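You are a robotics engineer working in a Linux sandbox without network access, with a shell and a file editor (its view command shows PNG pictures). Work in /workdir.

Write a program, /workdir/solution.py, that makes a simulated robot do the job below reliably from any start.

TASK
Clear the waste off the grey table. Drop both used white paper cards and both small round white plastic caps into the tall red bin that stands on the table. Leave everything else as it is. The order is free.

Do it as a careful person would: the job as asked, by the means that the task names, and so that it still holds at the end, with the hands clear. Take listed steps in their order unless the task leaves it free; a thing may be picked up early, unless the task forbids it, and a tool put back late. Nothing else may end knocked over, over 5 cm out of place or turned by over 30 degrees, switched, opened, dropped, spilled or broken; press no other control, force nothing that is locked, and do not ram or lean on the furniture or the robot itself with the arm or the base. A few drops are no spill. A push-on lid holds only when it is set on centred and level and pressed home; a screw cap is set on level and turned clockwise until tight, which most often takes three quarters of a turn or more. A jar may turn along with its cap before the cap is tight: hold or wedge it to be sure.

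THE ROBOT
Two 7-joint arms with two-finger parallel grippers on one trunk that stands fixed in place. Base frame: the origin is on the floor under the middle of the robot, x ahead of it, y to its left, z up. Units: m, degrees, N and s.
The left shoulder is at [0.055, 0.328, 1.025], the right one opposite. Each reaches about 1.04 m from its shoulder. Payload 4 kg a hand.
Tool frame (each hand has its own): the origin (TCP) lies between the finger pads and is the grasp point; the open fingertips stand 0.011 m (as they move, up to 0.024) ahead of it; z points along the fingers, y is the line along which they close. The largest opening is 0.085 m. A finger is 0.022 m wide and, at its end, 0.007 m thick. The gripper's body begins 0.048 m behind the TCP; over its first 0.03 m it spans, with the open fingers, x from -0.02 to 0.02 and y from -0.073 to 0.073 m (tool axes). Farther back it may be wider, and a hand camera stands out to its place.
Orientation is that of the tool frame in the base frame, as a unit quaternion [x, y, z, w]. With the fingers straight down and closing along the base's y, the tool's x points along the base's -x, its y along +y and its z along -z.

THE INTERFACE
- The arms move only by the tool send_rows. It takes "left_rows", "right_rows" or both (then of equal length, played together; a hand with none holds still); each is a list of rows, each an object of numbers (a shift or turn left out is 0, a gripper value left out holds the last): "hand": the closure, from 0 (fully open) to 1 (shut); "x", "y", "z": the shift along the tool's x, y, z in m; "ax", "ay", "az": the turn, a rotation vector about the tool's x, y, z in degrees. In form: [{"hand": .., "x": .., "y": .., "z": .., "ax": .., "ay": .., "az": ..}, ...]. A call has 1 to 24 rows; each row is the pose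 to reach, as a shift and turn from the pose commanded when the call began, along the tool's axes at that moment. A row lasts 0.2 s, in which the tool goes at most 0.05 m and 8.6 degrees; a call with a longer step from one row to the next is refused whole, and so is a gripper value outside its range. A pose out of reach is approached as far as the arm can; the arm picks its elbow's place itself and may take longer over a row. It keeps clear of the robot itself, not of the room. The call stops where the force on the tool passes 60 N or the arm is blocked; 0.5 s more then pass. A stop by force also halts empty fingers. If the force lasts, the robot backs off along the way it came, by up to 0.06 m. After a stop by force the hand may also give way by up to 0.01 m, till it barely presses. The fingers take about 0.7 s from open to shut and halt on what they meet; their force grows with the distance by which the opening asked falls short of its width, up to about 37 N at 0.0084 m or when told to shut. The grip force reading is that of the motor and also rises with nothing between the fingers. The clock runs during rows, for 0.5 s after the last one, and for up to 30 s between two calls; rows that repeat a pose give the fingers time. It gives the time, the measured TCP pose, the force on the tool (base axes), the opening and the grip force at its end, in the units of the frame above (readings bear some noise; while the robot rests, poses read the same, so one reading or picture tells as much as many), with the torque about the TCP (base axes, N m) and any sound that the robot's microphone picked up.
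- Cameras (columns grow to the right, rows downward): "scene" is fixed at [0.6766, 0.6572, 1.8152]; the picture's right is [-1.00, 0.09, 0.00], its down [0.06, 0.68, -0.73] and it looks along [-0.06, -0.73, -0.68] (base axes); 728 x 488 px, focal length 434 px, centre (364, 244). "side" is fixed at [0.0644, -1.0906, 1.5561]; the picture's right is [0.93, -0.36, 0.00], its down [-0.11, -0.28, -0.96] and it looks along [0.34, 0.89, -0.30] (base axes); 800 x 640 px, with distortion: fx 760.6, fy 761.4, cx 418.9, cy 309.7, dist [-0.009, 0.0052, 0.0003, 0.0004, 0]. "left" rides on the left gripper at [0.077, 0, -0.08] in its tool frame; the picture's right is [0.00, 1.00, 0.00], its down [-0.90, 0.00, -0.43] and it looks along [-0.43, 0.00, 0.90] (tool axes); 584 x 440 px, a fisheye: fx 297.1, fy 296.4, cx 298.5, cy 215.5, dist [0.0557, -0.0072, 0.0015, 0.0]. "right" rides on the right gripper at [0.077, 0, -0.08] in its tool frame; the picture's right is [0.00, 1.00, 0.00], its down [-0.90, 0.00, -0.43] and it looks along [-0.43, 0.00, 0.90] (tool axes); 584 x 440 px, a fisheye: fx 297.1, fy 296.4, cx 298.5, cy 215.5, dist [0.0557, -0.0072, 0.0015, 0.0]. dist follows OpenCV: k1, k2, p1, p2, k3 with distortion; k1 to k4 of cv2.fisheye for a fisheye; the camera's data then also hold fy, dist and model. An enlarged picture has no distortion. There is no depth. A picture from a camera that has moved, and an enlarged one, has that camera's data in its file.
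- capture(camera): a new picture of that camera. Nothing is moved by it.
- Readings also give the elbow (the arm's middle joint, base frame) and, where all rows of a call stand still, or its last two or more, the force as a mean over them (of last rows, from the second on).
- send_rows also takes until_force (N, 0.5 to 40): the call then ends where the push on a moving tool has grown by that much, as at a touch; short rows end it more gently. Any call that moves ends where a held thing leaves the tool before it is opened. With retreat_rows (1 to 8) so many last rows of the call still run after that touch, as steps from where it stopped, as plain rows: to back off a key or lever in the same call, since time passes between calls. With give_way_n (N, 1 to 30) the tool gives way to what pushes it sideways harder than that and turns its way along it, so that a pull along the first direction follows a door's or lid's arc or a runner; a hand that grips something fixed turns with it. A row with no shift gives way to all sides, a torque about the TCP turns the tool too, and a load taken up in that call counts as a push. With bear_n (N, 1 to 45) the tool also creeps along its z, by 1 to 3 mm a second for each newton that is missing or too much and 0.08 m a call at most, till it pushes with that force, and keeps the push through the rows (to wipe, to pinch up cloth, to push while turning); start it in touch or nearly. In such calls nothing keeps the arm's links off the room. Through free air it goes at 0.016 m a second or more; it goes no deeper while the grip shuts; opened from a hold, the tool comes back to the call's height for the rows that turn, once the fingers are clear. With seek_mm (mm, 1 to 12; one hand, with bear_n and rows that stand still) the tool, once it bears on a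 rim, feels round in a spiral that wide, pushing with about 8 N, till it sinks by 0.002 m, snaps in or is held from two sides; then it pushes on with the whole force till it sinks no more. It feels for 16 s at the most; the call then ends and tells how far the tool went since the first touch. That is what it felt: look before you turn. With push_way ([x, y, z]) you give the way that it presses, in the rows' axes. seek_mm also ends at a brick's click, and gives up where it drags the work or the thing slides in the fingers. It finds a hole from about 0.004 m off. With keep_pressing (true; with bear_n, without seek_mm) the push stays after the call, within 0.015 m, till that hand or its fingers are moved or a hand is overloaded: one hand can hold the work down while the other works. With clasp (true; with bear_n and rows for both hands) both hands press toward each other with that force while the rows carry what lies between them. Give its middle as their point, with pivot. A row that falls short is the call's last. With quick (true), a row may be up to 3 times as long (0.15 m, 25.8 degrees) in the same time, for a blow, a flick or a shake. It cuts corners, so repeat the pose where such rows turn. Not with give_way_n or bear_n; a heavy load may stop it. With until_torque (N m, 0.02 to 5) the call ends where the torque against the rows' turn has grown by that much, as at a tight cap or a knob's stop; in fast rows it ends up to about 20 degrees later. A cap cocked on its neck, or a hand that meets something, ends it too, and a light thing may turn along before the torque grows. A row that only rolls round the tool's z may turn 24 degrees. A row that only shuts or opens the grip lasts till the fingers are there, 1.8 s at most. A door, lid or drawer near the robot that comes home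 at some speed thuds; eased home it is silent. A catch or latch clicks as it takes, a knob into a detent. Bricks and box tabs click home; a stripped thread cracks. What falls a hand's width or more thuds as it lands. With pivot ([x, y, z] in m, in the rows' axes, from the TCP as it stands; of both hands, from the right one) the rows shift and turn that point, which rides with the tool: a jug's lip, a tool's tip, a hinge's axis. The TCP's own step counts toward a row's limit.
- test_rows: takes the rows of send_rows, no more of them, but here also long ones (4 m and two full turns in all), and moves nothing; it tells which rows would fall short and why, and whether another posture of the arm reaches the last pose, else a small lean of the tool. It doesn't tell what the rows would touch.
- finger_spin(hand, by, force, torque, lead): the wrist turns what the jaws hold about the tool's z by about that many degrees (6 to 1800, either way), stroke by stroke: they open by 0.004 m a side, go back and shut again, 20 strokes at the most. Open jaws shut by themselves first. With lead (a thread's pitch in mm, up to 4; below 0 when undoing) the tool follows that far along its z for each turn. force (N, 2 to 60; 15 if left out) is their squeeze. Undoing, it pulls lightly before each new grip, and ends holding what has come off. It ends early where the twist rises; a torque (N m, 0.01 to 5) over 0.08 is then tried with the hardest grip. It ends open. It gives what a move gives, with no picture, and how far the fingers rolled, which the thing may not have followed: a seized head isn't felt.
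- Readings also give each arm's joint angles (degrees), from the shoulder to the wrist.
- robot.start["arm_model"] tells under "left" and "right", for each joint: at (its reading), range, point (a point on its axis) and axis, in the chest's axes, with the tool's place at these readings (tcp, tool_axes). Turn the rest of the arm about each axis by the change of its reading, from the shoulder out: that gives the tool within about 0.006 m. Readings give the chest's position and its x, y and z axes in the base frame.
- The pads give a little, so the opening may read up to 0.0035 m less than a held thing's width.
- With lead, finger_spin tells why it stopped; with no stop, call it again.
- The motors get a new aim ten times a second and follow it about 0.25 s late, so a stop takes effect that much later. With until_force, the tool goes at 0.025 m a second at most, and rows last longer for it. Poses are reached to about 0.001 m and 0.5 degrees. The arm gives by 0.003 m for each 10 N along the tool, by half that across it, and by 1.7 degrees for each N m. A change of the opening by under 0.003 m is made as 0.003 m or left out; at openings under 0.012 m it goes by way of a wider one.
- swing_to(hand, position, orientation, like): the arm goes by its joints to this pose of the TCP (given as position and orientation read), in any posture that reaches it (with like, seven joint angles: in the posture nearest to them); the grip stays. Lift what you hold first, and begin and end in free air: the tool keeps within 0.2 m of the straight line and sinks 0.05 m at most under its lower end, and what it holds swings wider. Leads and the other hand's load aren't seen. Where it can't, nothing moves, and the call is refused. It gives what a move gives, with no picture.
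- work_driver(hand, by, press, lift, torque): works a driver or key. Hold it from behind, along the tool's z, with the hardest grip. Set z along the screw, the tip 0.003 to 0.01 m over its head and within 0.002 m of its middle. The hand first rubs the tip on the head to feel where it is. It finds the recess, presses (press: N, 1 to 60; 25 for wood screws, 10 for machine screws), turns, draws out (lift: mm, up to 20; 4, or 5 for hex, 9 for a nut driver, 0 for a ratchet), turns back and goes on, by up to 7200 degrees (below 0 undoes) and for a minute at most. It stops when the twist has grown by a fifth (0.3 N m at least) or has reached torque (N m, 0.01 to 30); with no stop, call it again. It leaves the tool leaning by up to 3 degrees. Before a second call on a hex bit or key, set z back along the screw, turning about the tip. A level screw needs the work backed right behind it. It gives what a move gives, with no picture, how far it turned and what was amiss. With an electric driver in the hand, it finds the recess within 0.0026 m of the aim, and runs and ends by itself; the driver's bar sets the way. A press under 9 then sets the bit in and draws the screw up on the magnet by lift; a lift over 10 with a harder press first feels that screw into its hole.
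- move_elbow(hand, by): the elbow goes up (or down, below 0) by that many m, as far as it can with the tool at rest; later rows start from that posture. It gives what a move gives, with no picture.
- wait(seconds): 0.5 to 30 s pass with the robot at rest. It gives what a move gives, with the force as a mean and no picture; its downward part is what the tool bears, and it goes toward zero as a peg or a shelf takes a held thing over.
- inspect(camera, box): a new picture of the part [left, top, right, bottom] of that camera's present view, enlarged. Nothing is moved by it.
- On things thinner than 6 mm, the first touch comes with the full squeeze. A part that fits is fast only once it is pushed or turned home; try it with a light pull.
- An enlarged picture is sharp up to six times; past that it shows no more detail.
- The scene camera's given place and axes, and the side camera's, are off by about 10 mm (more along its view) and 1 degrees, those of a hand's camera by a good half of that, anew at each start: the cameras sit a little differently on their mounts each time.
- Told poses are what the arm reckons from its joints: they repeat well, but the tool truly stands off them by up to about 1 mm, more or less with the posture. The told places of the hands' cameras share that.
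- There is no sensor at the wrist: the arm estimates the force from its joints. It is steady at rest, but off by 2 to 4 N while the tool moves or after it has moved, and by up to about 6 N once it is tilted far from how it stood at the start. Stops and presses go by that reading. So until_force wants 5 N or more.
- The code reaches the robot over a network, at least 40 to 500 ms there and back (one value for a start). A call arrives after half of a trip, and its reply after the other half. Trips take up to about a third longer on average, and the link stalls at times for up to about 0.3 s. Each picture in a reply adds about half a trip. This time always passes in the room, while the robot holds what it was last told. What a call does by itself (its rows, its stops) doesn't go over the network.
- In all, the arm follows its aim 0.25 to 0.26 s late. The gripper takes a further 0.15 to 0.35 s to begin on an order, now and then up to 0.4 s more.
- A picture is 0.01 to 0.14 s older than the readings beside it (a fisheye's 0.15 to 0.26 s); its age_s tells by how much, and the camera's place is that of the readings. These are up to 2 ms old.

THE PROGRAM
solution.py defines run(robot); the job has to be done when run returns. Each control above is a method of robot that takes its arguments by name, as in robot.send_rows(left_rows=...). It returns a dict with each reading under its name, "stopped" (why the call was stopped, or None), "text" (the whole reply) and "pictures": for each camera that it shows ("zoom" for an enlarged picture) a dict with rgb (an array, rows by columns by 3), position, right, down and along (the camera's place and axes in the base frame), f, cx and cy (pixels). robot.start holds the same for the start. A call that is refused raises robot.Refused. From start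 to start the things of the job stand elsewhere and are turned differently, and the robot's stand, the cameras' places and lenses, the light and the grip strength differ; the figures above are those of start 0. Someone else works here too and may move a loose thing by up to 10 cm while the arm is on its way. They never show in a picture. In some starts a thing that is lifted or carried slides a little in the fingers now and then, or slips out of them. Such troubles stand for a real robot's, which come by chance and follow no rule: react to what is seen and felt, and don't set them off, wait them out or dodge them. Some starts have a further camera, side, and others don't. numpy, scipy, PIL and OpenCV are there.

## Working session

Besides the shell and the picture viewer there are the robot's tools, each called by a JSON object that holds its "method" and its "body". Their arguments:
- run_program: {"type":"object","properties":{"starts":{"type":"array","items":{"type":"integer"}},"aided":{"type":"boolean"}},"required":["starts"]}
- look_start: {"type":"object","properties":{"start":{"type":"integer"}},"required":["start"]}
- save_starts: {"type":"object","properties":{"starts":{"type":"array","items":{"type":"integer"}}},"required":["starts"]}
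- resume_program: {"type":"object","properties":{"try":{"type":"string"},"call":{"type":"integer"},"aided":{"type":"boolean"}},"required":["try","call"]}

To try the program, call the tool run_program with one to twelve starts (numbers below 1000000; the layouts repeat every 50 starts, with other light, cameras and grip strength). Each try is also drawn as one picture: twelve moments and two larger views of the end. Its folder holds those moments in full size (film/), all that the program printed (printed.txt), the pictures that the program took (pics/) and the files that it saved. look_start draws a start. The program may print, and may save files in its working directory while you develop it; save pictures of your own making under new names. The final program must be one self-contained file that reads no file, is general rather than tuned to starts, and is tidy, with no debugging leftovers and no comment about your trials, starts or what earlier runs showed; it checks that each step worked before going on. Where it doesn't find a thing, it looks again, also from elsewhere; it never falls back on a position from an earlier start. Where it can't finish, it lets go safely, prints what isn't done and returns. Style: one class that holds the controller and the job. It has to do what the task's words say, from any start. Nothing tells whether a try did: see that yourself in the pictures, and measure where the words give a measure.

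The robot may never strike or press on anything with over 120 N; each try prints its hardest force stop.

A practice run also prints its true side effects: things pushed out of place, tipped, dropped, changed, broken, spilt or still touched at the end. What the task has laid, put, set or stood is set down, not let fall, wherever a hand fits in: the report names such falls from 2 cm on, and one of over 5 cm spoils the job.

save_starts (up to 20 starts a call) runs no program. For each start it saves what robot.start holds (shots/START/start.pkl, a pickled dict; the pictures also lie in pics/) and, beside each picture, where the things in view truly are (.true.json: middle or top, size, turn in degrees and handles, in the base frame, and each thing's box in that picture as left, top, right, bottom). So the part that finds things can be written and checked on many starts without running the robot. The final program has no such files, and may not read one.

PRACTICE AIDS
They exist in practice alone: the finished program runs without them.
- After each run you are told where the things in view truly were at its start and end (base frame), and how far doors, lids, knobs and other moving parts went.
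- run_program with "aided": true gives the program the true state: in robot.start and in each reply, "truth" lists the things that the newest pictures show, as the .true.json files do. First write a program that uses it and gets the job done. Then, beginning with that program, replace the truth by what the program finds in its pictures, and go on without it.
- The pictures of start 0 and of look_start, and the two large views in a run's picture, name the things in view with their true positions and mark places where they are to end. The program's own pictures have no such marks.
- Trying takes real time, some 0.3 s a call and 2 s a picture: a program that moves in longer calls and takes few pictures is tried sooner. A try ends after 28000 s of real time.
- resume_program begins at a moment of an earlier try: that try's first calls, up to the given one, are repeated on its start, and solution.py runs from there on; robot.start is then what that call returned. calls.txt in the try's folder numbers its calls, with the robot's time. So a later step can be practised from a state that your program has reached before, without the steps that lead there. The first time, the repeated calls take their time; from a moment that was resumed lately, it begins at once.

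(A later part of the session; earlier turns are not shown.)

```bash
cd /workdir && cat parts/d_motion.py parts/e_seeing.py
```

```text
    # ------------------------------------------------------------------ planning

    def rank(self, hand, positions, frames, opening, need, cost, swivels=12):
        """Ways to follow the candidate tool paths (candidate, pose), best first, as (cost, candidate, first joints)."""
        chain = self.arms[hand]["points"]
        wrist = positions - frames[..., 2] * np.ptp(chain[5:, 2])
        near = np.flatnonzero(np.linalg.norm(wrist - chain[1], axis=-1).max(1) < np.ptp(chain[1:6, 2]))
        balls = np.array(HAND_BALLS + finger_balls(opening) + self.loads[hand])
        gaps = self.thing_distance(positions[near, :, None] + balls[:, :3] @ np.swapaxes(frames[near], -1, -2))
        gaps = (gaps - balls[:, 3]).min((1, 2))
        near, gaps = near[gaps >= need[2]], gaps[gaps >= need[2]]
        near, ways = near[np.argsort(cost[near] + 60 * np.maximum(0.035 - gaps, 0))], []
        for first in range(0, min(len(near), 2000), 500):
            if len(ways) < 30:
                batch = near[first:first + 500]
                ways += [(extra + cost[batch[i]], batch[i], q) for extra, i, q in
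                         self.follow(hand, positions[batch], frames[batch], opening, need, swivels)]
        return sorted(ways, key=lambda way: way[0])

    def follow(self, hand, positions, frames, opening, need, swivels):
        """The postures in which the arm can follow tool paths with the needed gaps: (cost, path, first joints)."""
        q, index = self.postures(hand, positions[:, -1], frames[:, -1], swivels)
        least, room = np.full((len(q), 4), 1.0), np.full(len(q), np.pi)
        for step in range(positions.shape[1] - 1, -1, -1):
            if not len(q):
                return []
            moved, there = self.converge(hand, q, positions[index, step], frames[index, step], 3)
            there &= np.abs(moved - q).max(1) < 0.6
            least = np.minimum(least, self.clearances(hand, moved, opening))
            room = np.minimum(room, np.minimum(self.limit_room(hand, moved), moved[:, 3] - 0.25))
            keep = there & (least >= need).all(1) & (room > 0.07)
            q, index, least, room = moved[keep], index[keep], least[keep], room[keep]
        cost = (60 * np.maximum(0.035 - least[:, 2], 0) + 20 * np.maximum(0.05 - least[:, 3], 0)
                + 30 * np.maximum(0.025 - least[:, 0], 0) + 3 * np.maximum(0.3 - room, 0)
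                + 0.12 * joint_distance(q, self.joints(hand)))
        return list(zip(cost, index, q))

    def passable(self, hand, q, ends, care):
        """Which postures keep that share of the travelling gaps; near a move's ends, the gaps found there will do."""
        gaps = self.clearances(hand, np.vstack([ends, q]), self.reading[hand + "_opening"])
        away = joint_distance(q[:, None], ends)
        need = (gaps[:len(ends)] - 0.003 + 0.04 * np.maximum(away - 0.1, 0)[..., None]).min(1)
        return (gaps[len(ends):] >= np.minimum(care * TRAVEL_GAPS, need)).all(1)

    def sift(self, hand, paths, ends, care):
        """The indices of the joint paths (path, waypoint) that pass a coarse check of their gaps."""
        kept = np.arange(len(paths))
        for share in (0.5, 0.25, 0.75, 0.1, 0.9):
            for leg in range(paths.shape[1] - 1):
                q = (1 - share) * paths[kept, leg] + share * paths[kept, leg + 1]
                kept = kept[self.passable(hand, q, ends, care)]
        return kept

    def first_clear(self, hand, paths, ends, care):
        """The index of the first of the joint paths that keeps its gaps all along, or None."""
        for batch in np.array_split(np.arange(len(paths)), len(paths) // 100 + 1):
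            for i in batch[self.sift(hand, paths[batch], ends, care)][:12]:
                q = np.vstack([np.linspace(a, b, int(joint_distance(a, b) / 0.025) + 2)
                               for a, b in zip(paths[i], paths[i, 1:])])
                if self.passable(hand, q[::5], ends, care).all() and self.passable(hand, q, ends, care).all():
                    return i
        return None

    def route(self, hand, goal):
        """Joint waypoints from the present posture to the goal that keep clear of everything, or None."""
        ends, limits = np.array([self.joints(hand), goal]), self.arms[hand]["range"]
        if self.first_clear(hand, ends[None], ends, 1.0) is not None:
            return [goal]
        for count, spread, care in ((500, 0.5, 1.0), (1500, 1.0, 1.0), (1500, 1.0, 0.6)):
            share = np.clip(self.random.uniform(-0.25, 1.25, (count, 1)), 0, 1)
            q = ends[0] + share * (ends[1] - ends[0])
            q += self.random.normal(size=q.shape) * self.random.uniform(0.1, spread, share.shape)
            q = np.clip(q, limits[:, 0] + 0.1, limits[:, 1] - 0.1)
            q = q[self.passable(hand, q, ends, care)]
            i, j = product(*(self.sift(hand, np.stack(np.broadcast_arrays(end, q), 1), ends, care) for end in ends))
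            length = joint_distance(ends[0], q)[i] + joint_distance(q[i], q[j]) + joint_distance(q, ends[1])[j]
            order = np.argsort(length + 0.15 * (i != j))
            order = np.append(order[:300], self.random.permutation(order[300:20000])[:700])
            paths = np.stack(np.broadcast_arrays(ends[0], q[i[order]], q[j[order]], goal), 1)
            best = self.first_clear(hand, paths, ends, care)
            if best is not None:
                return list(paths[best, 1 + (i == j)[order[best]]:])
        return None

    # ------------------------------------------------------------------ moving

    def call(self, control, **arguments):
        reply = getattr(self.robot, control)(**arguments)
        self.reading.update(reply)
        return reply

    def swing(self, hand, goal):
        """Moves along the straight joint-space line, in pieces short enough for the robot to take as they are."""
        start = self.joints(hand)
        tcp = self.chain(hand, np.linspace(start, goal, 21))[1][:, 7]
        bows = segment_distance(tcp, tcp[0], tcp[-1]).max() > 0.08
        if bows or tcp[:, 2].min() < min(tcp[0, 2], tcp[-1, 2]) - 0.025 or np.abs(goal - start).max() > 1.6:
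            return self.swing(hand, (start + goal) / 2) and self.swing(hand, goal)
        axes, origins = self.chain(hand, goal)
        try:
            reply = self.call("swing_to", hand=hand, position=origins[0, 7].tolist(), like=np.degrees(goal).tolist(),
                              orientation=Rotation.from_matrix(axes[0, 7]).as_quat().tolist())
        except self.robot.Refused:
            return False
        return not reply["stopped"] and np.abs(self.joints(hand) - goal).max() < 0.2

    def travel(self, hand, goal):
        path = self.route(hand, goal)
        return path is not None and all(self.swing(hand, q) for q in path)

    def approach(self, hand, ways):
        """Travels to the start of the best of the ranked ways that it can reach; gives its candidate, or None."""
        return next((candidate for _, candidate, q in ways[:2] + ways[2:100:16] if self.travel(hand, q)), None)

    def glide(self, hand, position, frame=None, speed=0.1, pause=0, **options):
        """Moves the tool in a straight line; gives the reason of a stop, or None."""
        here, axes = self.pose(hand)
        shift = (np.asarray(position) - here) @ axes
        turn = np.zeros(3) if frame is None else Rotation.from_matrix(axes.T @ frame).as_rotvec(degrees=True)
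        count = int(min(max(np.linalg.norm(shift) / (0.2 * speed), np.linalg.norm(turn) / 6), 22 - pause)) + 1
        shares = [0.0] * pause + list(np.arange(1, count + 1) / count) + [1.0]
        rows = [dict(zip(("x", "y", "z", "ax", "ay", "az"), map(float, s * np.append(shift, turn)))) for s in shares]
        return self.call("send_rows", **{hand + "_rows": rows}, **options)["stopped"]

    def set_opening(self, hand, opening):
        rows = [{"hand": float(np.clip(1 - opening / 0.085, 0, 1))}] * 2
        return self.call("send_rows", **{hand + "_rows": rows})[hand + "_opening"]

    # ------------------------------------------------------------------ pictures

    def add_view(self, camera, picture):
        """Keeps a picture, with the mask of what the robot's own arms leave free of it."""
        view = dict(picture, camera=camera, told={k: picture[k] for k in ("position", "right", "down", "along")})
        view["tool"] = self.pose(camera) if camera in self.arms else None
        self.remount(view)
        view["free"] = self.free_mask(view, {h: (self.joints(h), self.reading[h + "_opening"]) for h in self.arms})
        view["log"] = np.log(cv2.GaussianBlur(picture["rgb"].astype(np.float32), (0, 0), 0.7) + 8)
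        view["red"] = self.red_mask(view)
        view["outline"] = self.bin_outline(view)
        view["edges"] = self.edge_pixels(view)
        view["white"] = white = view["log"].min(-1)
        blank = np.ones(white.shape, np.uint8)
        blank[tuple(view["edges"][0].astype(int).T[::-1])] = 0
        view["off edge"] = cv2.distanceTransform(blank, cv2.DIST_L2, 3)
        self.views.append(view)
        return view

    def remount(self, view, correction=None):
        """Corrects a hand camera's told place by a shift and a turn in the tool's axes."""
        if view["tool"] is not None:
            correction = self.mounts[view["camera"]] if correction is None else correction
            axes = view["tool"][1]
            turn = Rotation.from_rotvec(axes @ correction[3:]).as_matrix()
            view.update({k: turn @ unit(view["told"][k]) for k in ("right", "down", "along")},
                        position=view["told"]["position"] + axes @ correction[:3])

    def free_mask(self, view, postures):
        rows, columns = view["rgb"].shape[:2]
        directions = rays(view, np.stack(np.meshgrid(np.arange(2, columns, 4), np.arange(2, rows, 4)), -1))
        free = directions @ view["along"] > np.cos(1.0)
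        for hand, (q, opening) in postures.items():
            centres, radii, _ = self.balls(hand, q, opening)
            foot = np.linspace([*self.arms[hand]["points"][0, :2], 0.76], self.arms[hand]["points"][0], 4)
            radii = np.append(radii, [0.05] * 4) + (0.004 if view["tool"] is not None else 0.02)
            free &= unblocked(directions, np.vstack([centres[0], foot]) - view["position"], radii)
        if view["tool"] is not None:
            free[-len(free) // 12:] = False
        down = np.minimum(directions[..., 2:], -1e-3)
        low = view["position"] + directions * (0.72 - view["position"][2]) / down
        free &= (np.abs(low[..., 0] - 0.03) > 0.16) | (np.abs(low[..., 1]) > 0.49)
        return cv2.resize(free.astype(np.uint8), (columns, rows), interpolation=cv2.INTER_NEAREST)

    @staticmethod
    def red_mask(view):
        log = view["log"]
        red = (log[..., 0] - np.maximum(log[..., 1], log[..., 2]) > 0.5) & (view["rgb"][..., 0] > 20)
        return cv2.morphologyEx(red.astype(np.uint8), cv2.MORPH_OPEN, np.ones((3, 3), np.uint8))

    @staticmethod
    def edge_pixels(view):
        """Pixels on edges of brightness or tint, however faint, with a one-pixel step along each edge."""
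        log = view["log"]
        layers = (cv2.GaussianBlur(log.mean(-1), (0, 0), 0.8), cv2.GaussianBlur(log[..., 1] - log[..., 0], (0, 0), 1.8))
        slopes = np.array([[cv2.Sobel(layer, cv2.CV_32F, 1 - d, d) for d in (0, 1)] for layer in layers])
        size = np.hypot(slopes[:, 0], slopes[:, 1])
        grain = np.median(size.reshape(2, -1), axis=1)[:, None, None, None]
        slopes = slopes / grain
        dx, dy = np.where(size[0] / grain[0, 0] > 0.8 * size[1] / grain[1, 0], slopes[0], slopes[1])
        edges = cv2.Canny(*(np.clip(100 * d, -32000, 32000).astype(np.int16) for d in (dx, dy)), 200, 330,
                          L2gradient=True)
        kernel = np.ones((7, 7), np.uint8)
        v, u = np.nonzero((edges > 0) & (cv2.erode(view["free"], kernel) > cv2.dilate(view["red"], kernel)))
        xx, xy, yy = (cv2.GaussianBlur(m, (0, 0), 1.5)[v, u] for m in (dx * dx, dx * dy, dy * dy))
        across = 0.5 * np.arctan2(2 * xy, xx - yy)
        return np.column_stack([u, v]).astype(float), np.column_stack([-np.sin(across), np.cos(across)])

    @staticmethod
    def edges_on_level(view, height):
        """A view's edges as if they lay at that height: places, directions and lengths."""
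        pixels, steps = view["edges"]
        steep = rays(view, pixels)[:, 2] < -0.25
        places = on_level(view, pixels[steep], height)
        along = on_level(view, pixels[steep] + steps[steep], height) - places
        return places, unit(along), np.linalg.norm(along, axis=1)

    # ------------------------------------------------------------------ the table

    def line_votes(self, views, height, angle, offsets):
        """Length of edge seen along each of the lines that lie at these offsets in the direction of the angle."""
        normal, step, total = heading(angle), offsets[1] - offsets[0], np.zeros(len(offsets))
        for view in views:
            places, along, lengths = view["on level"]
            fits = np.abs(along @ normal) < 0.12
            votes = np.histogram(places[fits] @ normal, np.append(offsets, offsets[-1] + step) - step / 2,
                                 weights=np.minimum(lengths[fits], 0.003))[0]
            sharp = ndimage.uniform_filter1d(votes, 3) * 3
            ridge = np.maximum(sharp - ndimage.uniform_filter1d(sharp, 21), 0)
            slack = 0.025 if view["tool"] is None else 0.5 * self.aim_doubt[view["camera"]]
            widened = ndimage.maximum_filter1d(ridge, 2 * int(slack / step) + 1)
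            total += (0.3 if view["tool"] is None else 1.0) * (widened + ridge) / 2
        return total

    def fit_table(self, views, height):
        """Finds the table's front edge, the longest straight line between the robot and the bin, and its ends."""
        foot = self.bin["foot"]
        for view in views:
            places, along, lengths = self.edges_on_level(view, height)
            near = np.linalg.norm(places - foot, axis=1) < 1.0
            view["on level"] = places[near], along[near], lengths[near]
        toward = np.arctan2(foot[1], foot[0])
        best = (0.0, 0.0, 0.0)
        for angle in toward + np.radians(np.arange(-40, 40.1, 0.5)):
            offsets = foot @ heading(angle) - np.arange(TABLE_DEPTH - BIN_HALF_FOOT + 0.05, BIN_HALF_FOOT, -0.002)
            votes = self.line_votes(views, height, angle, offsets)
            best = max(best, (votes.max(), angle, offsets[votes.argmax()]))
        length, angle, offset = best
        axes = turn_about(2, angle)
        for view in views:
            inward = view["on level"][0] @ axes[:, 0] - offset
            view["on level"] = [part[(inward > 0) & (inward < TABLE_DEPTH)] for part in view["on level"]]
        offsets = foot @ axes[:, 1] - np.arange(TABLE_LENGTH - 0.1, 0.1, -0.004)
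        votes = sum(self.line_votes(views, height, angle + np.pi / 2, offsets + shift) ** 0.5
                    for shift in (0, TABLE_LENGTH))
        ends = offsets[votes.argmax()] + np.array([0, TABLE_LENGTH])
        if votes.max() < 1.0:
            ends = foot @ axes[:, 1] + np.array([-0.52, 0.52]) * TABLE_LENGTH
        self.table = {"axes": axes, "origin": offset * axes[:, 0] + height * UP, "ends": ends}
        return length

    def refine_edge(self, views):
        """Fits the table's front edge closely to the edge pixels that lie along it."""
        places, along, lengths = (np.concatenate(parts) for parts in
                                  zip(*(self.edges_on_level(view, self.table["origin"][2]) for view in views)))
        for reach in (0.007, 0.004, 0.003):
            u, v, _ = self.on_table(places).T
            near = (np.abs(u) < reach) & (np.abs(along @ self.table["axes"][:, 0]) < 0.15) & (lengths < 0.002)
            if near.sum() < 100 or v[near].std() < 0.05:
                return
            slope, shift = np.polyfit(v[near], u[near], 1, w=1 / lengths[near])
            self.table["origin"] = self.from_table([shift, 0, 0])
            self.table["axes"] = self.table["axes"] @ turn_about(2, -slope)

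    # ------------------------------------------------------------------ the bin

    @staticmethod
    def bin_outline(view):
        """Pixels along the border of the big red shape in a view, but for those where it only fades; or None."""
        redness = cv2.blur(view["log"][..., 0] - view["log"][..., 1:].max(-1), (3, 3))
        redness -= np.median(redness[view["red"] == 0])
        labels = cv2.connectedComponents(view["red"] | (redness > 0.35))[1]
        areas = np.bincount(labels[view["red"] > 0], minlength=1)
        if areas.max() < 2500:
            return None
        shape = np.isin(labels, np.flatnonzero(areas > max(1500, 0.1 * areas.max()))).astype(np.uint8)
        shape &= cv2.erode(shape, None) | view["red"]
        border = np.vstack(cv2.findContours(shape, cv2.RETR_EXTERNAL, cv2.CHAIN_APPROX_NONE)[0])[::6, 0]
        kernel = np.ones((9, 9), np.uint8)
        sharp = cv2.erode(view["free"], kernel, borderValue=0) & (cv2.erode(redness, kernel) < 0.18)
        border = border[sharp[border[:, 1], border[:, 0]] > 0]
        return border if len(border) > 15 else None

    def bin_misses(self, guess, origins, directions):
        """By how much each sight line passes the bin (x, y, z, yaw) by; below 0 if it cuts through it."""
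        turn = turn_about(2, guess[3])
        o, d = (origins - guess[:3]) @ turn, directions @ turn

        def outside(t):
            p = o + t[:, None] * d
            half = BIN_HALF_FOOT + (BIN_HALF_TOP - BIN_HALF_FOOT) * p[:, 2] / BIN_HEIGHT - BIN_CORNER
            a, b = np.abs(p[:, 0]) - half, np.abs(p[:, 1]) - half
            side = np.hypot(np.maximum(a, 0), np.maximum(b, 0)) + np.minimum(np.maximum(a, b), 0) - BIN_CORNER
            return np.maximum(side, np.maximum(-p[:, 2], p[:, 2] - BIN_HEIGHT))

        near, far = np.zeros(len(o)), np.full(len(o), 3.0)
        for _ in range(20):
            middle = (near + far) / 2
            rising = outside(middle + 1e-4) > outside(middle)
            near, far = np.where(rising, near, middle), np.where(rising, middle, far)
        return outside(near)

    def fit_bin(self, views, guesses, height=None):
        """The bin (x, y, z, yaw) that best fits the red outlines, and the share of them that it explains.

        Each view may be aimed a little differently from how it is told, a fixed camera most of all.
        """
        views = [v for v in views if v["outline"] is not None]
        if not views:
            return None, 0.0
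        outlines = [rays(v, v["outline"]) for v in views]
        owner = np.concatenate([np.full(len(o), i) for i, o in enumerate(outlines)])
        directions = np.vstack(outlines)
        origins, right, down = (np.array([v[k] for v in views])[owner] for k in ("position", "right", "down"))
        doubt = np.array([0.009 if v["tool"] is None else self.aim_doubt[v["camera"]] for v in views])
        weight = np.sqrt(np.minimum(25 / np.bincount(owner), 1))[owner]

        def misses(x):
            aim = (x[4:].reshape(-1, 2) * doubt[:, None])[owner]
            return self.bin_misses(x[:4], origins, directions + aim[:, :1] * right + aim[:, 1:] * down) / 0.005

        def misfit(x, anchor):
            m = misses(x)
            soft = np.where(m < 0, -1.0, 8.0 if height is None else 1.5)
            m = soft * np.sqrt(np.log1p((m / soft) ** 2))
            level = (x[2] - anchor[2]) / 0.2 if height is None else (x[2] - height) / 0.0005
            return np.concatenate([m * weight, x[4:], (x[[0, 1, 3]] - anchor[[0, 1, 3]]) / [0.2, 0.2, 1], [level]])

        fits = [optimize.least_squares(misfit, np.append(g, np.zeros(2 * len(views))), args=(np.array(g),),
                                       x_scale="jac", max_nfev=25) for g in guesses]
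        best = min(fits, key=lambda fit: fit.cost).x
        return best[:4], np.mean(np.abs(misses(best)) < 1.5)

    def find_bin(self, views):
        """A first fit of the bin, from where the sight lines to the red shapes come together."""
        guesses = []
        for view in views:
            if view["outline"] is not None and (view["tool"] is None or not guesses):
                outline = rays(view, view["outline"])
                middle = unit(outline.mean(0))
                width = np.arccos(np.clip(outline @ middle, -1, 1)).mean()
                foot = view["position"] + middle * 0.21 / np.tan(width) - UP * 0.55 * BIN_HEIGHT
                guesses += [[*foot, yaw] for yaw in (0.0, 0.52, 1.05)]
        return self.fit_bin(views, guesses) if guesses else (None, 0.0)
```

```bash
cd /workdir && cat parts/f_cards.py parts/g_things.py
```

```text
    # ------------------------------------------------------------------ finding the cards

    def past_bin(self, eyes, points):
        """Which sight lines from the eyes to the points pass the bin by."""
        turn = turn_about(2, self.bin["yaw"])
        a, b = (eyes - self.bin["foot"]) @ turn, (points - self.bin["foot"]) @ turn
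        slope = (BIN_HALF_TOP - BIN_HALF_FOOT) / BIN_HEIGHT
        faces = np.array([(1, 0, -slope), (-1, 0, -slope), (0, 1, -slope), (0, -1, -slope), (0, 0, 1)]).T
        limits = [BIN_HALF_FOOT + 0.003] * 4 + [BIN_HEIGHT + 0.003]
        a, b = a @ faces - limits, b @ faces - limits
        crossing = a / np.where(np.abs(a - b) < 1e-9, 1e-9, a - b)
        enter, leave = np.where(a > 0, crossing, 0).max(-1), np.where(b > 0, crossing, 1).min(-1)
        return ((a > 0) & (b > 0)).any(-1) | (enter > leave)

    def look_at(self, view, layer, points):
        """A layer of the view at base-frame points, and whether the robot and the bin leave them in sight."""
        pixels, inside = project(view, points)
        clear = inside & (sample(view["free"], pixels) > 0) & self.past_bin(view["position"], points)
        return sample(view[layer], pixels), clear

    def table_grid(self, step, height=0.0, rim=0.0):
        right, left = self.table["ends"]
        u, v = np.arange(-rim, TABLE_DEPTH + rim, step), np.arange(right - rim, left + rim, step)
        return self.from_table(np.stack(np.broadcast_arrays(u[:, None], v, height), -1))

    def level_map(self, view, layer, step, height, rim):
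        """A layer of the view laid out over the table at that height, blank where hidden, with its grid."""
        def laid_out(grid):
            values, clear = self.look_at(view, layer, grid)
            return np.where(clear & (unit(grid - view["position"])[..., 2] < -0.25), values, np.nan), grid

        coarse, grid = laid_out(self.table_grid(8 * step, height, rim))
        rows, columns = (8 * np.flatnonzero(ndimage.binary_dilation(np.isfinite(coarse).any(axis))) for axis in (1, 0))
        if not len(rows):
            return coarse, grid
        return laid_out(self.table_grid(step, height, rim)[rows[0]:rows[-1] + 8, columns[0]:columns[-1] + 8])

    def find_cards(self, view, height=0.0):
        """The cards in a view: bright rectangles of a card's size on the table's level."""
        step, pad = 0.003, 28
        white, grid = self.level_map(view, "white", step, height + CARD_THICKNESS, 0.1)
        closed = cv2.morphologyEx(np.nan_to_num(white), cv2.MORPH_CLOSE, np.ones((4, 4), np.uint8))
        rows, columns = white.shape
        white = np.pad(cv2.blur(closed, (2, 2)) + 0 * white, pad, constant_values=np.nan)
        border, normals = card_border(4, 2)
        yaws = np.radians(np.arange(0, 180, 6))
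        scores = np.zeros((len(yaws), rows, columns), np.float32)
        for score, yaw in zip(scores, yaws):
            inner, outer = (np.round((border + s * normals) @ turn_about(2, yaw).T / step).astype(int) + pad
                            for s in (-0.008, 0.008))
            for (i, j, _), (k, m, _) in zip(inner, outer):
                contrast = white[i:i + rows, j:j + columns] - white[k:k + rows, m:m + columns]
                score += np.nan_to_num(np.clip(contrast / 0.12 - 1, -1, 1), copy=False)
        best, cards = cv2.blur(scores.max(0), (3, 3)), []
        for _ in range(5):
            i, j = np.unravel_index(best.argmax(), best.shape)
            if best[i, j] < 4:
                break
            cv2.circle(best, (int(j), int(i)), 10, 0, -1)
            around = scores[:, max(i - 1, 0):i + 2, max(j - 1, 0):j + 2].mean((1, 2))
            yaw = yaws[ndimage.uniform_filter1d(around, 3, mode="wrap").argmax()] + self.table_yaw()
            card = self.fit_card(view, grid[i, j], yaw)
            if card and all(np.linalg.norm(card["at"] - other["at"]) > 0.015 for other in cards):
                cards.append(card)
        return cards

    def fit_card(self, view, centre, yaw):
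        """Fits a card's outline to the edges near a guess; None unless they bear it out."""
        border, normals = card_border(14, 8)
        half = (border * normals).sum(1)
        scale, height = 1.0, centre[2]
        for reach in (0.012, 0.007, 0.005):
            turn = turn_about(2, yaw)
            places, outward = centre + scale * border @ turn.T, normals @ turn.T
            pixel = np.linalg.norm(on_level(view, project(view, places)[0] + 0.5, height) - places, axis=1).mean() * 1.4
            steps = np.linspace(1, -1, 49) * max(reach, 3.5 * pixel)
            white, clear = self.look_at(view, "white", places[:, None] + steps[:, None] * outward[:, None])
            rising = np.maximum.accumulate(np.exp(white), axis=1)
            ground, paper = rising[:, 4], rising[:, -1]
            good = clear.all(1) & (paper > 1.12 * ground)
            if good.sum() < 16:
                return None
            level = np.clip((rising - ground[:, None]) / np.maximum(paper - ground, 1)[:, None], 0, 1)
            offset = steps[-1] + np.clip((level - 0.5) * 4 + 0.5, 0, 1)[:, 1:].sum(1) * (steps[0] - steps[1])
            edge = places + offset[:, None] * outward
            system = np.column_stack([outward[:, :2], np.cross(places - centre, outward)[:, 2], half])
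            prior = np.diag([0.01, 0.01, 0.002, 0.02 if self.height_doubt > 0.004 else 0.2])
            weight = good.astype(float)
            for _ in range(5):
                change = np.linalg.lstsq(np.vstack([system * weight[:, None], prior]),
                                         np.append(offset * weight, [0, 0, 0, (1 - scale) * prior[3, 3]]), rcond=None)[0]
                miss = offset - system @ change
                weight = good / np.sqrt(1 + (miss / (0.0005 + 0.4 * pixel)) ** 2)
            centre, yaw, scale = centre + [*change[:2], 0], yaw + change[2], scale + change[3]
        fits = good & (np.abs(miss) < 0.0008 + 0.6 * pixel)
        x, y = product(np.linspace(-0.85, 0.85, 12) * CARD_HALF[0], np.linspace(-0.85, 0.85, 8) * CARD_HALF[1])
        face, seen = self.look_at(view, "white", centre + np.column_stack([x, y, 0 * x]) @ turn_about(2, yaw).T)
        blank = face[seen] > np.log(np.median(paper[good] + ground[good]) / 2)
        sides = [fits[normals @ n > 0.5].sum() for n in ((1, 0, 0), (-1, 0, 0), (0, 1, 0), (0, -1, 0))]
        fitting = fits.sum() / max(clear.all(1).sum(), 1)
        if (fits.sum() < 18 or fitting < 0.62 or abs(scale - 1) > 0.03 + 4 * self.height_doubt
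                or max(sides[:2]) < 4 or max(sides[2:]) < 5 or seen.sum() < 20 or blank.mean() < 0.7):
            return None
        merit = fits.mean() * np.interp(fitting, (0.7, 0.9), (0.1, 1)) * np.interp(blank.mean(), (0.7, 0.9), (0.1, 1))
        return {"kind": "card", "at": centre, "yaw": yaw, "view": view, "pixels": project(view, edge[fits])[0],
                "normals": normals[fits], "pixel": pixel, "merit": merit}

    def calibrate(self, sightings):
        """Fits the hand cameras' mounts and the table's height to the card edges seen from several places."""
        for tolerance in (0.03, 0.004):
            cards, owner = [], []
            for seen in sightings:
                same = [i for i, c in enumerate(cards) if np.linalg.norm(c[:2] - seen["at"][:2]) < tolerance
                        and abs(wrap(c[2] - seen["yaw"], np.pi)) < 0.02 + 4 * tolerance]
                if not same:
                    cards.append(np.array([*seen["at"][:2], seen["yaw"]]))
                owner.append(same[0] if same else len(cards) - 1)
            index = np.concatenate([np.full(len(s["pixels"]), i) for i, s in enumerate(sightings)])
            told = [dict(s["view"], **s["view"]["told"]) for s in sightings]
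            directions = np.vstack([rays(view, s["pixels"]) for view, s in zip(told, sightings)])
            normals = np.vstack([s["normals"] * np.sign(np.cos(s["yaw"] - cards[i][2])) for s, i in zip(sightings, owner)])
            eyes, tools, left, pixel, owner = (np.array(values)[index] for values in (
                [v["position"] for v in told], [v["tool"][1] for v in told], [v["camera"] == "left" for v in told],
                [s["pixel"] for s in sightings], owner))
            spread = np.array(2 * (3 * [0.005] + 3 * [0.009]) + [0.0005 if self.felt else 0.05, 0.5])
            anchor = np.append(np.zeros(12), [self.table["origin"][2], 0])

            def misfit(x):
                mount = np.einsum("nij,nkj->nki", tools, np.where(left[:, None], x[:6], x[6:12]).reshape(-1, 2, 3))
                eye, d = eyes + mount[:, 0], directions + np.cross(mount[:, 1], directions)
                card = x[14:].reshape(-1, 3)[owner]
                offset = (eye + d * ((x[12] + CARD_THICKNESS - eye[:, 2]) / d[:, 2])[:, None])[:, :2] - card[:, :2]
                outward = np.einsum("nij,nj->ni", turn_about(2, card[:, 2]), normals)[:, :2]
                miss = (offset * outward).sum(1) - np.abs(normals[:, :2]) @ CARD_HALF - x[13] * pixel
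                miss /= 0.0006 + 0.3 * pixel
                return np.append(0.35 * np.sign(miss) * np.sqrt(np.log1p(miss ** 2 / 4) * 4), (x[:14] - anchor) / spread)

            start = np.concatenate([self.mounts["left"], self.mounts["right"], anchor[12:], np.ravel(cards)])
            fit = optimize.least_squares(misfit, start, x_scale="jac", max_nfev=40)
            doubt = np.sqrt(np.diag(np.linalg.inv(fit.jac.T @ fit.jac + np.eye(len(start)))))
            self.mounts = {"left": fit.x[:6], "right": fit.x[6:12]}
            self.aim_doubt = {hand: 0.003 + 2 * doubt[i:i + 2].max() for hand, i in (("left", 0), ("right", 6))}
            if not self.felt:
                self.table["origin"][2], self.height_doubt = fit.x[12], doubt[12]
            for view in self.views:
                self.remount(view)
            for seen in sightings:
                self.place_card(seen)

    def place_card(self, seen):
        """Works a sighting's place out anew from its edge pixels."""
        edge = on_level(seen["view"], seen["pixels"], self.table["origin"][2] + CARD_THICKNESS)
        seen["at"] = np.array([*seen["at"][:2], edge[0, 2]])
        for _ in range(2):
            outward = seen["normals"] @ turn_about(2, seen["yaw"]).T
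            offset = ((edge - seen["at"]) * outward).sum(1) - np.abs(seen["normals"][:, :2]) @ CARD_HALF
            system = np.column_stack([outward[:, :2], np.cross(edge - seen["at"], outward)[:, 2]])
            change = np.linalg.lstsq(system, offset, rcond=None)[0]
            seen["at"], seen["yaw"] = seen["at"] + [*change[:2], 0], seen["yaw"] + change[2]

    def table_yaw(self):
        return np.arctan2(self.table["axes"][1, 0], self.table["axes"][0, 0])

    # ------------------------------------------------------------------ finding the caps

    def find_caps(self, view):
        """The caps in a view: thin bright rings of the size of a cap's rim, at its height."""
        step, pad = 0.0015, 18
        white, grid = self.level_map(view, "white", step, CAP_HEIGHT, 0.02)
        rows, columns = white.shape
        white = np.pad(white, pad, constant_values=np.nan)
        crest = cv2.dilate(white, cv2.getStructuringElement(cv2.MORPH_CROSS, (3, 3)))
        score = np.zeros((rows, columns), np.float32)
        for way in heading(np.arange(20) * np.pi / 10):
            rim, inner, outer = (layer[i:i + rows, j:j + columns] for layer, radius in
                                 ((crest, CAP_RIM), (white, CAP_RIM - 0.0045), (white, CAP_RIM + 0.006))
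                                 for i, j, _ in [np.round(way * radius / step).astype(int) + pad])
            for weight, beside in ((0.65, inner), (0.35, outer)):
                score += weight / 20 * np.nan_to_num(np.clip((rim - beside) / 0.06 - 1, -1, 1))
        caps = []
        for _ in range(6):
            i, j = np.unravel_index(score.argmax(), score.shape)
            if score[i, j] < 0.2:
                break
            cv2.circle(score, (int(j), int(i)), 16, 0, -1)
            caps.append(self.fit_cap(view, grid[i, j]))
        return [cap for cap in caps if cap]

    def fit_cap(self, view, centre):
        """Fits a cap's rim to the bright crest near a guess; None unless the picture bears it out."""
        ways = heading(np.arange(36) * np.pi / 18)
        pixel = 1.4 * np.linalg.norm(on_level(view, project(view, centre)[0] + 0.5, centre[2]) - centre)
        steps, radius = np.linspace(-0.005, 0.005, 41), CAP_RIM
        for reach in (0.003, 0.002):
            white, clear = self.look_at(view, "white", centre + (radius + steps)[:, None, None] * ways)
            rise = white[8:-4] - 0.75 * white[:-12] - 0.25 * white[12:]
            rise[np.abs(steps[8:-4]) > reach] = -1
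            top = rise.argmax(0) + 8
            contrast = white[top, np.arange(36)] - white[:8].min(0)
            good = clear.all(0) & (contrast > 0.06) & (np.abs(steps[top]) < reach - 1e-4)
            if good.sum() < 14:
                return None
            system, weight = np.column_stack([ways[:, :2], np.ones(36)]), good.astype(float)
            for _ in range(5):
                change = np.linalg.lstsq(system * weight[:, None], steps[top] * weight, rcond=None)[0]
                miss = steps[top] - system @ change
                weight = good / np.sqrt(1 + (miss / (0.0002 + 0.25 * pixel)) ** 2)
            centre, radius = centre + [*change[:2], 0], radius + change[2]
        fits, visible = (good & (np.abs(miss) < 0.0004 + 0.3 * pixel)).sum(), clear.all(0).sum()
        inside, rim, around = (np.median(self.look_at(view, "log", centre + r * ways)[0], 0)
                               for r in (0.008, radius, 0.034))
        if (fits < max(18, 0.66 * visible) or abs(radius - CAP_RIM) > 0.001 + 0.9 * pixel or pixel > 0.003
                or (rim - around).mean() < -0.2 or (rim - inside).mean() < 0.04 or np.ptp(inside - around) > 0.18):
            return None
        return {"kind": "cap", "at": centre - CAP_HEIGHT * UP, "axis": UP, "view": view, "pixel": pixel,
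                "middle": (project(view, centre)[0], CAP_HEIGHT), "merit": fits / 36}

    def find_toppled_caps(self, view):
        """The caps in a view that lie on their side or upside down: outlines are tried wherever edges crowd."""
        slope = np.hypot(*(cv2.Sobel(view["white"], cv2.CV_32F, 1 - d, d, scale=0.125) for d in (0, 1)))
        (u, v), along = view["edges"][0].astype(int).T, view["edges"][1]
        distances = []
        for way in heading(np.arange(12) * np.pi / 12)[:, :2]:
            blank, alike = np.ones(slope.shape, np.uint8), (np.abs(along @ way) > 0.94) & (slope[v, u] > 0.012)
            blank[v[alike], u[alike]] = 0
            distances.append(cv2.distanceTransform(blank, cv2.DIST_L2, 3))
        view.update(steep=np.clip(slope / 0.025 - 1, 0, 1), distances=np.vstack(distances))
        steep, grid = self.level_map(view, "steep", 0.002, CAP_RADIUS, 0.0)
        crowd = cv2.GaussianBlur(np.nan_to_num(steep), (0, 0), 8)
        peaks = (crowd == ndimage.maximum_filter(crowd, 13)) & (crowd > 0.04) & np.isfinite(steep)
        places = grid[peaks][np.argsort(-crowd[peaks])]
        places = places[self.past_tall_things(view["position"], places, -0.005)]
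        places = places[cKDTree(np.vstack([self.fixed_points, -UP])).query(places)[0] > 0.01]
        return [cap for cap in (self.fit_toppled_cap(view, place) for place in places[:25]) if cap]

    def cap_match(self, view, middles, axes, slack):
        """How well each cap's visible border lies on edges that run its way, with none just outside it: up to 1."""
        toward = view["position"] - middles
        across = unit(np.cross(axes, toward))[:, None]
        angle = np.radians(np.append(np.arange(0, 360, 15), np.arange(-75, 76, 15)))[:, None]
        end = np.sign((toward * axes).sum(1))[:, None, None] * np.where(np.arange(len(angle)) < 24, 1, -1)[:, None]
        axes = axes[:, None]
        radial = np.cos(angle) * np.cross(across, axes) + np.sin(angle) * across
        points = middles[:, None] + end * axes * CAP_HEIGHT / 2 + np.where(end > 0, CAP_RIM, CAP_RADIUS) * radial
        pixels = project(view, points)[0]
        along = project(view, points + 1e-4 * np.cross(axes, radial))[0] - pixels
        layer = np.round(np.arctan2(along[..., 1], along[..., 0]) * 12 / np.pi)[..., None] % 12 * [0, len(view["free"])]
        reach = 1.0 + slack * view["f"] / np.linalg.norm(toward[0])
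        on, outside = (np.clip(2 - 1.4 * sample(view["distances"], p + layer) / reach, 0, 1)
                       for p in (pixels, project(view, points + 0.009 * radial)[0]))
        clear = sample(view["free"], pixels) > 0
        return (clear * (on - 0.8 * outside)).sum(1) / np.maximum(clear.sum(1), 28)

    def fit_toppled_cap(self, view, place):
        """The cap near a place, however it lies, or None unless the picture bears one out."""
        x, y, yaw = product(*[np.linspace(-0.012, 0.012, 7)] * 2, np.radians(np.arange(-40, 360, 20)))
        tried = np.column_stack([x, y, yaw, (yaw < 0) * np.sign(yaw + 0.5)])
        for slack in (0.002, 0.001, 0.0005):
            upright = tried[:, 3:]
            heights = np.where(upright, CAP_HEIGHT / 2, CAP_RADIUS - 0.002)
            lines = place + tried[:, :3] * [1, 1, 0] - view["position"]
            middles = view["position"] + lines * (self.table["origin"][2] + heights - view["position"][2]) / lines[:, 2:]
            axes = np.where(upright, upright * UP, unit(heading(tried[:, 2]) - 0.16 * UP))
            match = self.cap_match(view, middles, axes, slack)
            if match.max() < 0.3:
                return None
            best = np.argsort(-match)[:6]
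            tried = np.repeat(tried[best], 50, 0) + self.random.normal(size=(300, 4)) * slack * [0.8, 0.8, 60, 0]
        middle, axis, height, match = middles[best[0]], axes[best[0]], heights[best[0], 0], match[best[0]]
        if match < 0.63:
            return None
        return {"kind": "cap", "at": middle - height * UP, "axis": axis, "view": view,
                "pixel": np.linalg.norm(middle - view["position"]) / view["f"],
                "middle": (project(view, middle)[0], height), "merit": np.interp(match, (0.63, 0.85), (0.25, 0.6))}

    # ------------------------------------------------------------------ finding what else stands on the table

    def circle_votes(self, views, grid, radius, height):
        """For each place of the grid, how much edge the views show on a level circle above it."""
        corner, step = self.on_table(grid[0, 0]), np.linalg.norm(grid[1, 0] - grid[0, 0])
        sectors = np.zeros((12,) + grid.shape[:2], np.float32)
        for view in views:
            places, along, lengths = self.edges_on_level(view, self.table["origin"][2] + height)
            votes = np.zeros_like(sectors)
            for inward in (np.cross(UP, along), np.cross(along, UP)):
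                i, j = np.round((self.on_table(places + radius * inward) - corner)[:, :2].T / step).astype(int)
                k = np.floor(np.arctan2(inward[:, 1], inward[:, 0]) * 6 / np.pi).astype(int) % 12
                inside = (i >= 0) & (i < grid.shape[0]) & (j >= 0) & (j < grid.shape[1])
                np.add.at(votes, (k[inside], i[inside], j[inside]), np.minimum(lengths[inside], 0.003))
            sectors += np.clip(9 * ndimage.uniform_filter(votes, (1, 3, 3)) / (0.25 * radius), 0, 1)
        return ndimage.gaussian_filter(np.sqrt(sectors).mean(0) ** 2, 1)

    def find_bottle(self, views):
        """The foot of the bottle, a round body under a red top, or None."""
        grid = self.table_grid(0.003)
        top, red_votes = grid + UP * (BOTTLE_HEIGHT - 0.006), np.zeros(grid.shape[:2])
        for view in views:
            red, clear = self.look_at(view, "red", top)
            disc, wide = (cv2.blur(red.astype(np.float32), (size, size)) for size in (9, 23))
            red_votes += clear * (1.3 * (disc - wide) - 0.5 * (1 - disc))
        body = sum(self.circle_votes(views, grid, BOTTLE_RADIUS, height) for height in (0.003, 0.125))
        total = (red_votes + np.minimum(body, 3 * red_votes)) * (self.bin_distance(top) > 0.025)
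        best = np.unravel_index(total.argmax(), total.shape)
        return grid[best] if total.max() > 1.5 else None

    def find_jug(self, views):
        """The foot of the clear jug, where the circles of its rim and its bottom gather most edge, or None."""
        grid = self.table_grid(0.003)
        total = self.circle_votes(views, grid, JUG_RADIUS, JUG_HEIGHT) + self.circle_votes(views, grid, JUG_FOOT, 0.002)
        total *= self.bin_distance(grid + 0.05 * UP) > JUG_FOOT
        best = np.unravel_index(total.argmax(), total.shape)
        return grid[best] if total.max() > 1.5 else None

    def find_handle(self, views, foot):
        """The directions in which the jug's handle may stand out."""
        ways = heading(np.arange(72) * np.pi / 36)
        bar = np.array([(0.075, 0.125), (0.088, 0.12)] + [(JUG_HANDLE, z) for z in (0.1, 0.08, 0.06, 0.045)])
        points = foot + bar[:, :1, None] * ways + bar[:, 1:, None] * UP
        hits, looks = np.zeros(points.shape[:2]), np.zeros(points.shape[:2])
        for view in views:
            near, clear = self.look_at(view, "off edge", points)
            reach = 0.009 * view["f"] / np.linalg.norm(points - view["position"], axis=-1)
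            for share in (0.0, 0.5, 1.0):
                passing = on_level(view, project(view, points)[0], foot[2] + share * JUG_HEIGHT)
                clear &= np.linalg.norm((passing - foot)[..., :2], axis=-1) > JUG_FOOT + 0.012 * share + 0.01
            hits, looks = hits + clear * (near < reach), looks + clear
        share = ndimage.uniform_filter1d((hits.sum(0) + 1.5) / (looks.sum(0) + 3), 3, mode="wrap")
        return ways[share > min(share.max() - 0.06, 0.8)]

    def find_clutter(self, views):
        """Points on the low things that stand on the table besides the waste, and above what is still unseen."""
        grid = np.stack([self.table_grid(0.005, height) for height in (0.008, 0.025, 0.042, 0.059, 0.076)])
        hits, looks = np.zeros(grid.shape[:-1]), np.zeros(grid.shape[:-1])
        other = self.bin_distance(grid[0]) > 0.025
        for centre, _, radii in self.tall_things:
            other &= np.linalg.norm((grid[0] - centre)[..., :2], axis=-1) > max(radii) + 0.018
        for view in views:
            white, clear = self.look_at(view, "white", grid)
            if clear[0].any():
                pixels = project(view, grid)[0]
                steep, sunk = (sample(cv2.morphologyEx(view["white"], kind, np.ones((size, size), np.uint8)), pixels)
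                               for kind, size in ((cv2.MORPH_GRADIENT, 5), (cv2.MORPH_BLACKHAT, 45)))
                dark = white < np.median(white[0][clear[0]]) - 0.25
                hits, looks = hits + clear * ((steep > 0.35) | dark & (sunk > 0.6)), looks + clear
            for seen in (seen for seen in view["seen"] if seen["merit"] > 0.35):
                other &= self.waste_distance(seen, grid[0]) > 0.012
        solid = (hits >= 2) & (hits > 0.78 * looks)
        solid[0] = ndimage.binary_opening(solid[0] & other & (self.on_table(grid[0])[..., 0] > 0.02), np.ones((2, 2)))
        for level in range(1, len(solid)):
            solid[level] &= ndimage.binary_dilation(solid[level - 1])
        unseen = ndimage.binary_opening(other & (looks[0] < 2), np.ones((7, 7)))
        return np.vstack([grid[solid], grid[2::2, ::3, ::3][:, unseen[::3, ::3]].reshape(-1, 3)])

    @staticmethod
    def waste_distance(thing, points):
        """Level distance from points to a card or a cap."""
        if thing["kind"] == "cap":
            return np.linalg.norm((points - thing["at"])[..., :2], axis=-1) - CAP_RADIUS
        return box_distance(((points - thing["at"]) @ turn_about(2, thing["yaw"]))[..., :2], -CARD_HALF, CARD_HALF)

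    def map_obstacles(self):
        """Works out from all the close views where the things stand that have to be left alone."""
        views = [v for v in self.views if v["tool"] is not None]
        bottle, jug = self.find_bottle(views), self.find_jug(views)
        self.tall_things = [(foot, *shape) for foot, shape in ((bottle, BOTTLE_SHAPE), (jug, JUG_SHAPE)) if foot is not None]
        points = []
        if jug is not None:
            ways = self.find_handle(views, jug)
            bars = [(JUG_HANDLE + 0.003, z) for z in np.arange(0.035, 0.13, 0.015)] + [(0.075, 0.127), (-0.07, 0.142)]
            points = [jug + out * ways + z * UP for out, z in bars]
        self.fixed_points = np.vstack(points + [self.find_clutter(views)])
        self.avoid()
        return bottle is not None and jug is not None

    def avoid(self, but=None):
        """Makes the planner keep clear of the low things and of the waste, except for one piece."""
        points = [self.fixed_points]
        for thing in self.waste():
            if thing is not but and thing["kind"] == "cap":
                top = CAP_HEIGHT if abs(thing["axis"][2]) > 0.5 else 2 * CAP_RADIUS
                points.append(thing["at"] + CAP_RIM * heading(np.arange(12) * np.pi / 6) + (top - 0.005) * UP)
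            elif thing is not but:
                points.append(thing["at"] + card_border(8, 5)[0] @ turn_about(2, thing["yaw"]).T - 0.012 * UP)
        points = np.vstack(points)
        self.low_things = cKDTree(points) if len(points) else None
```

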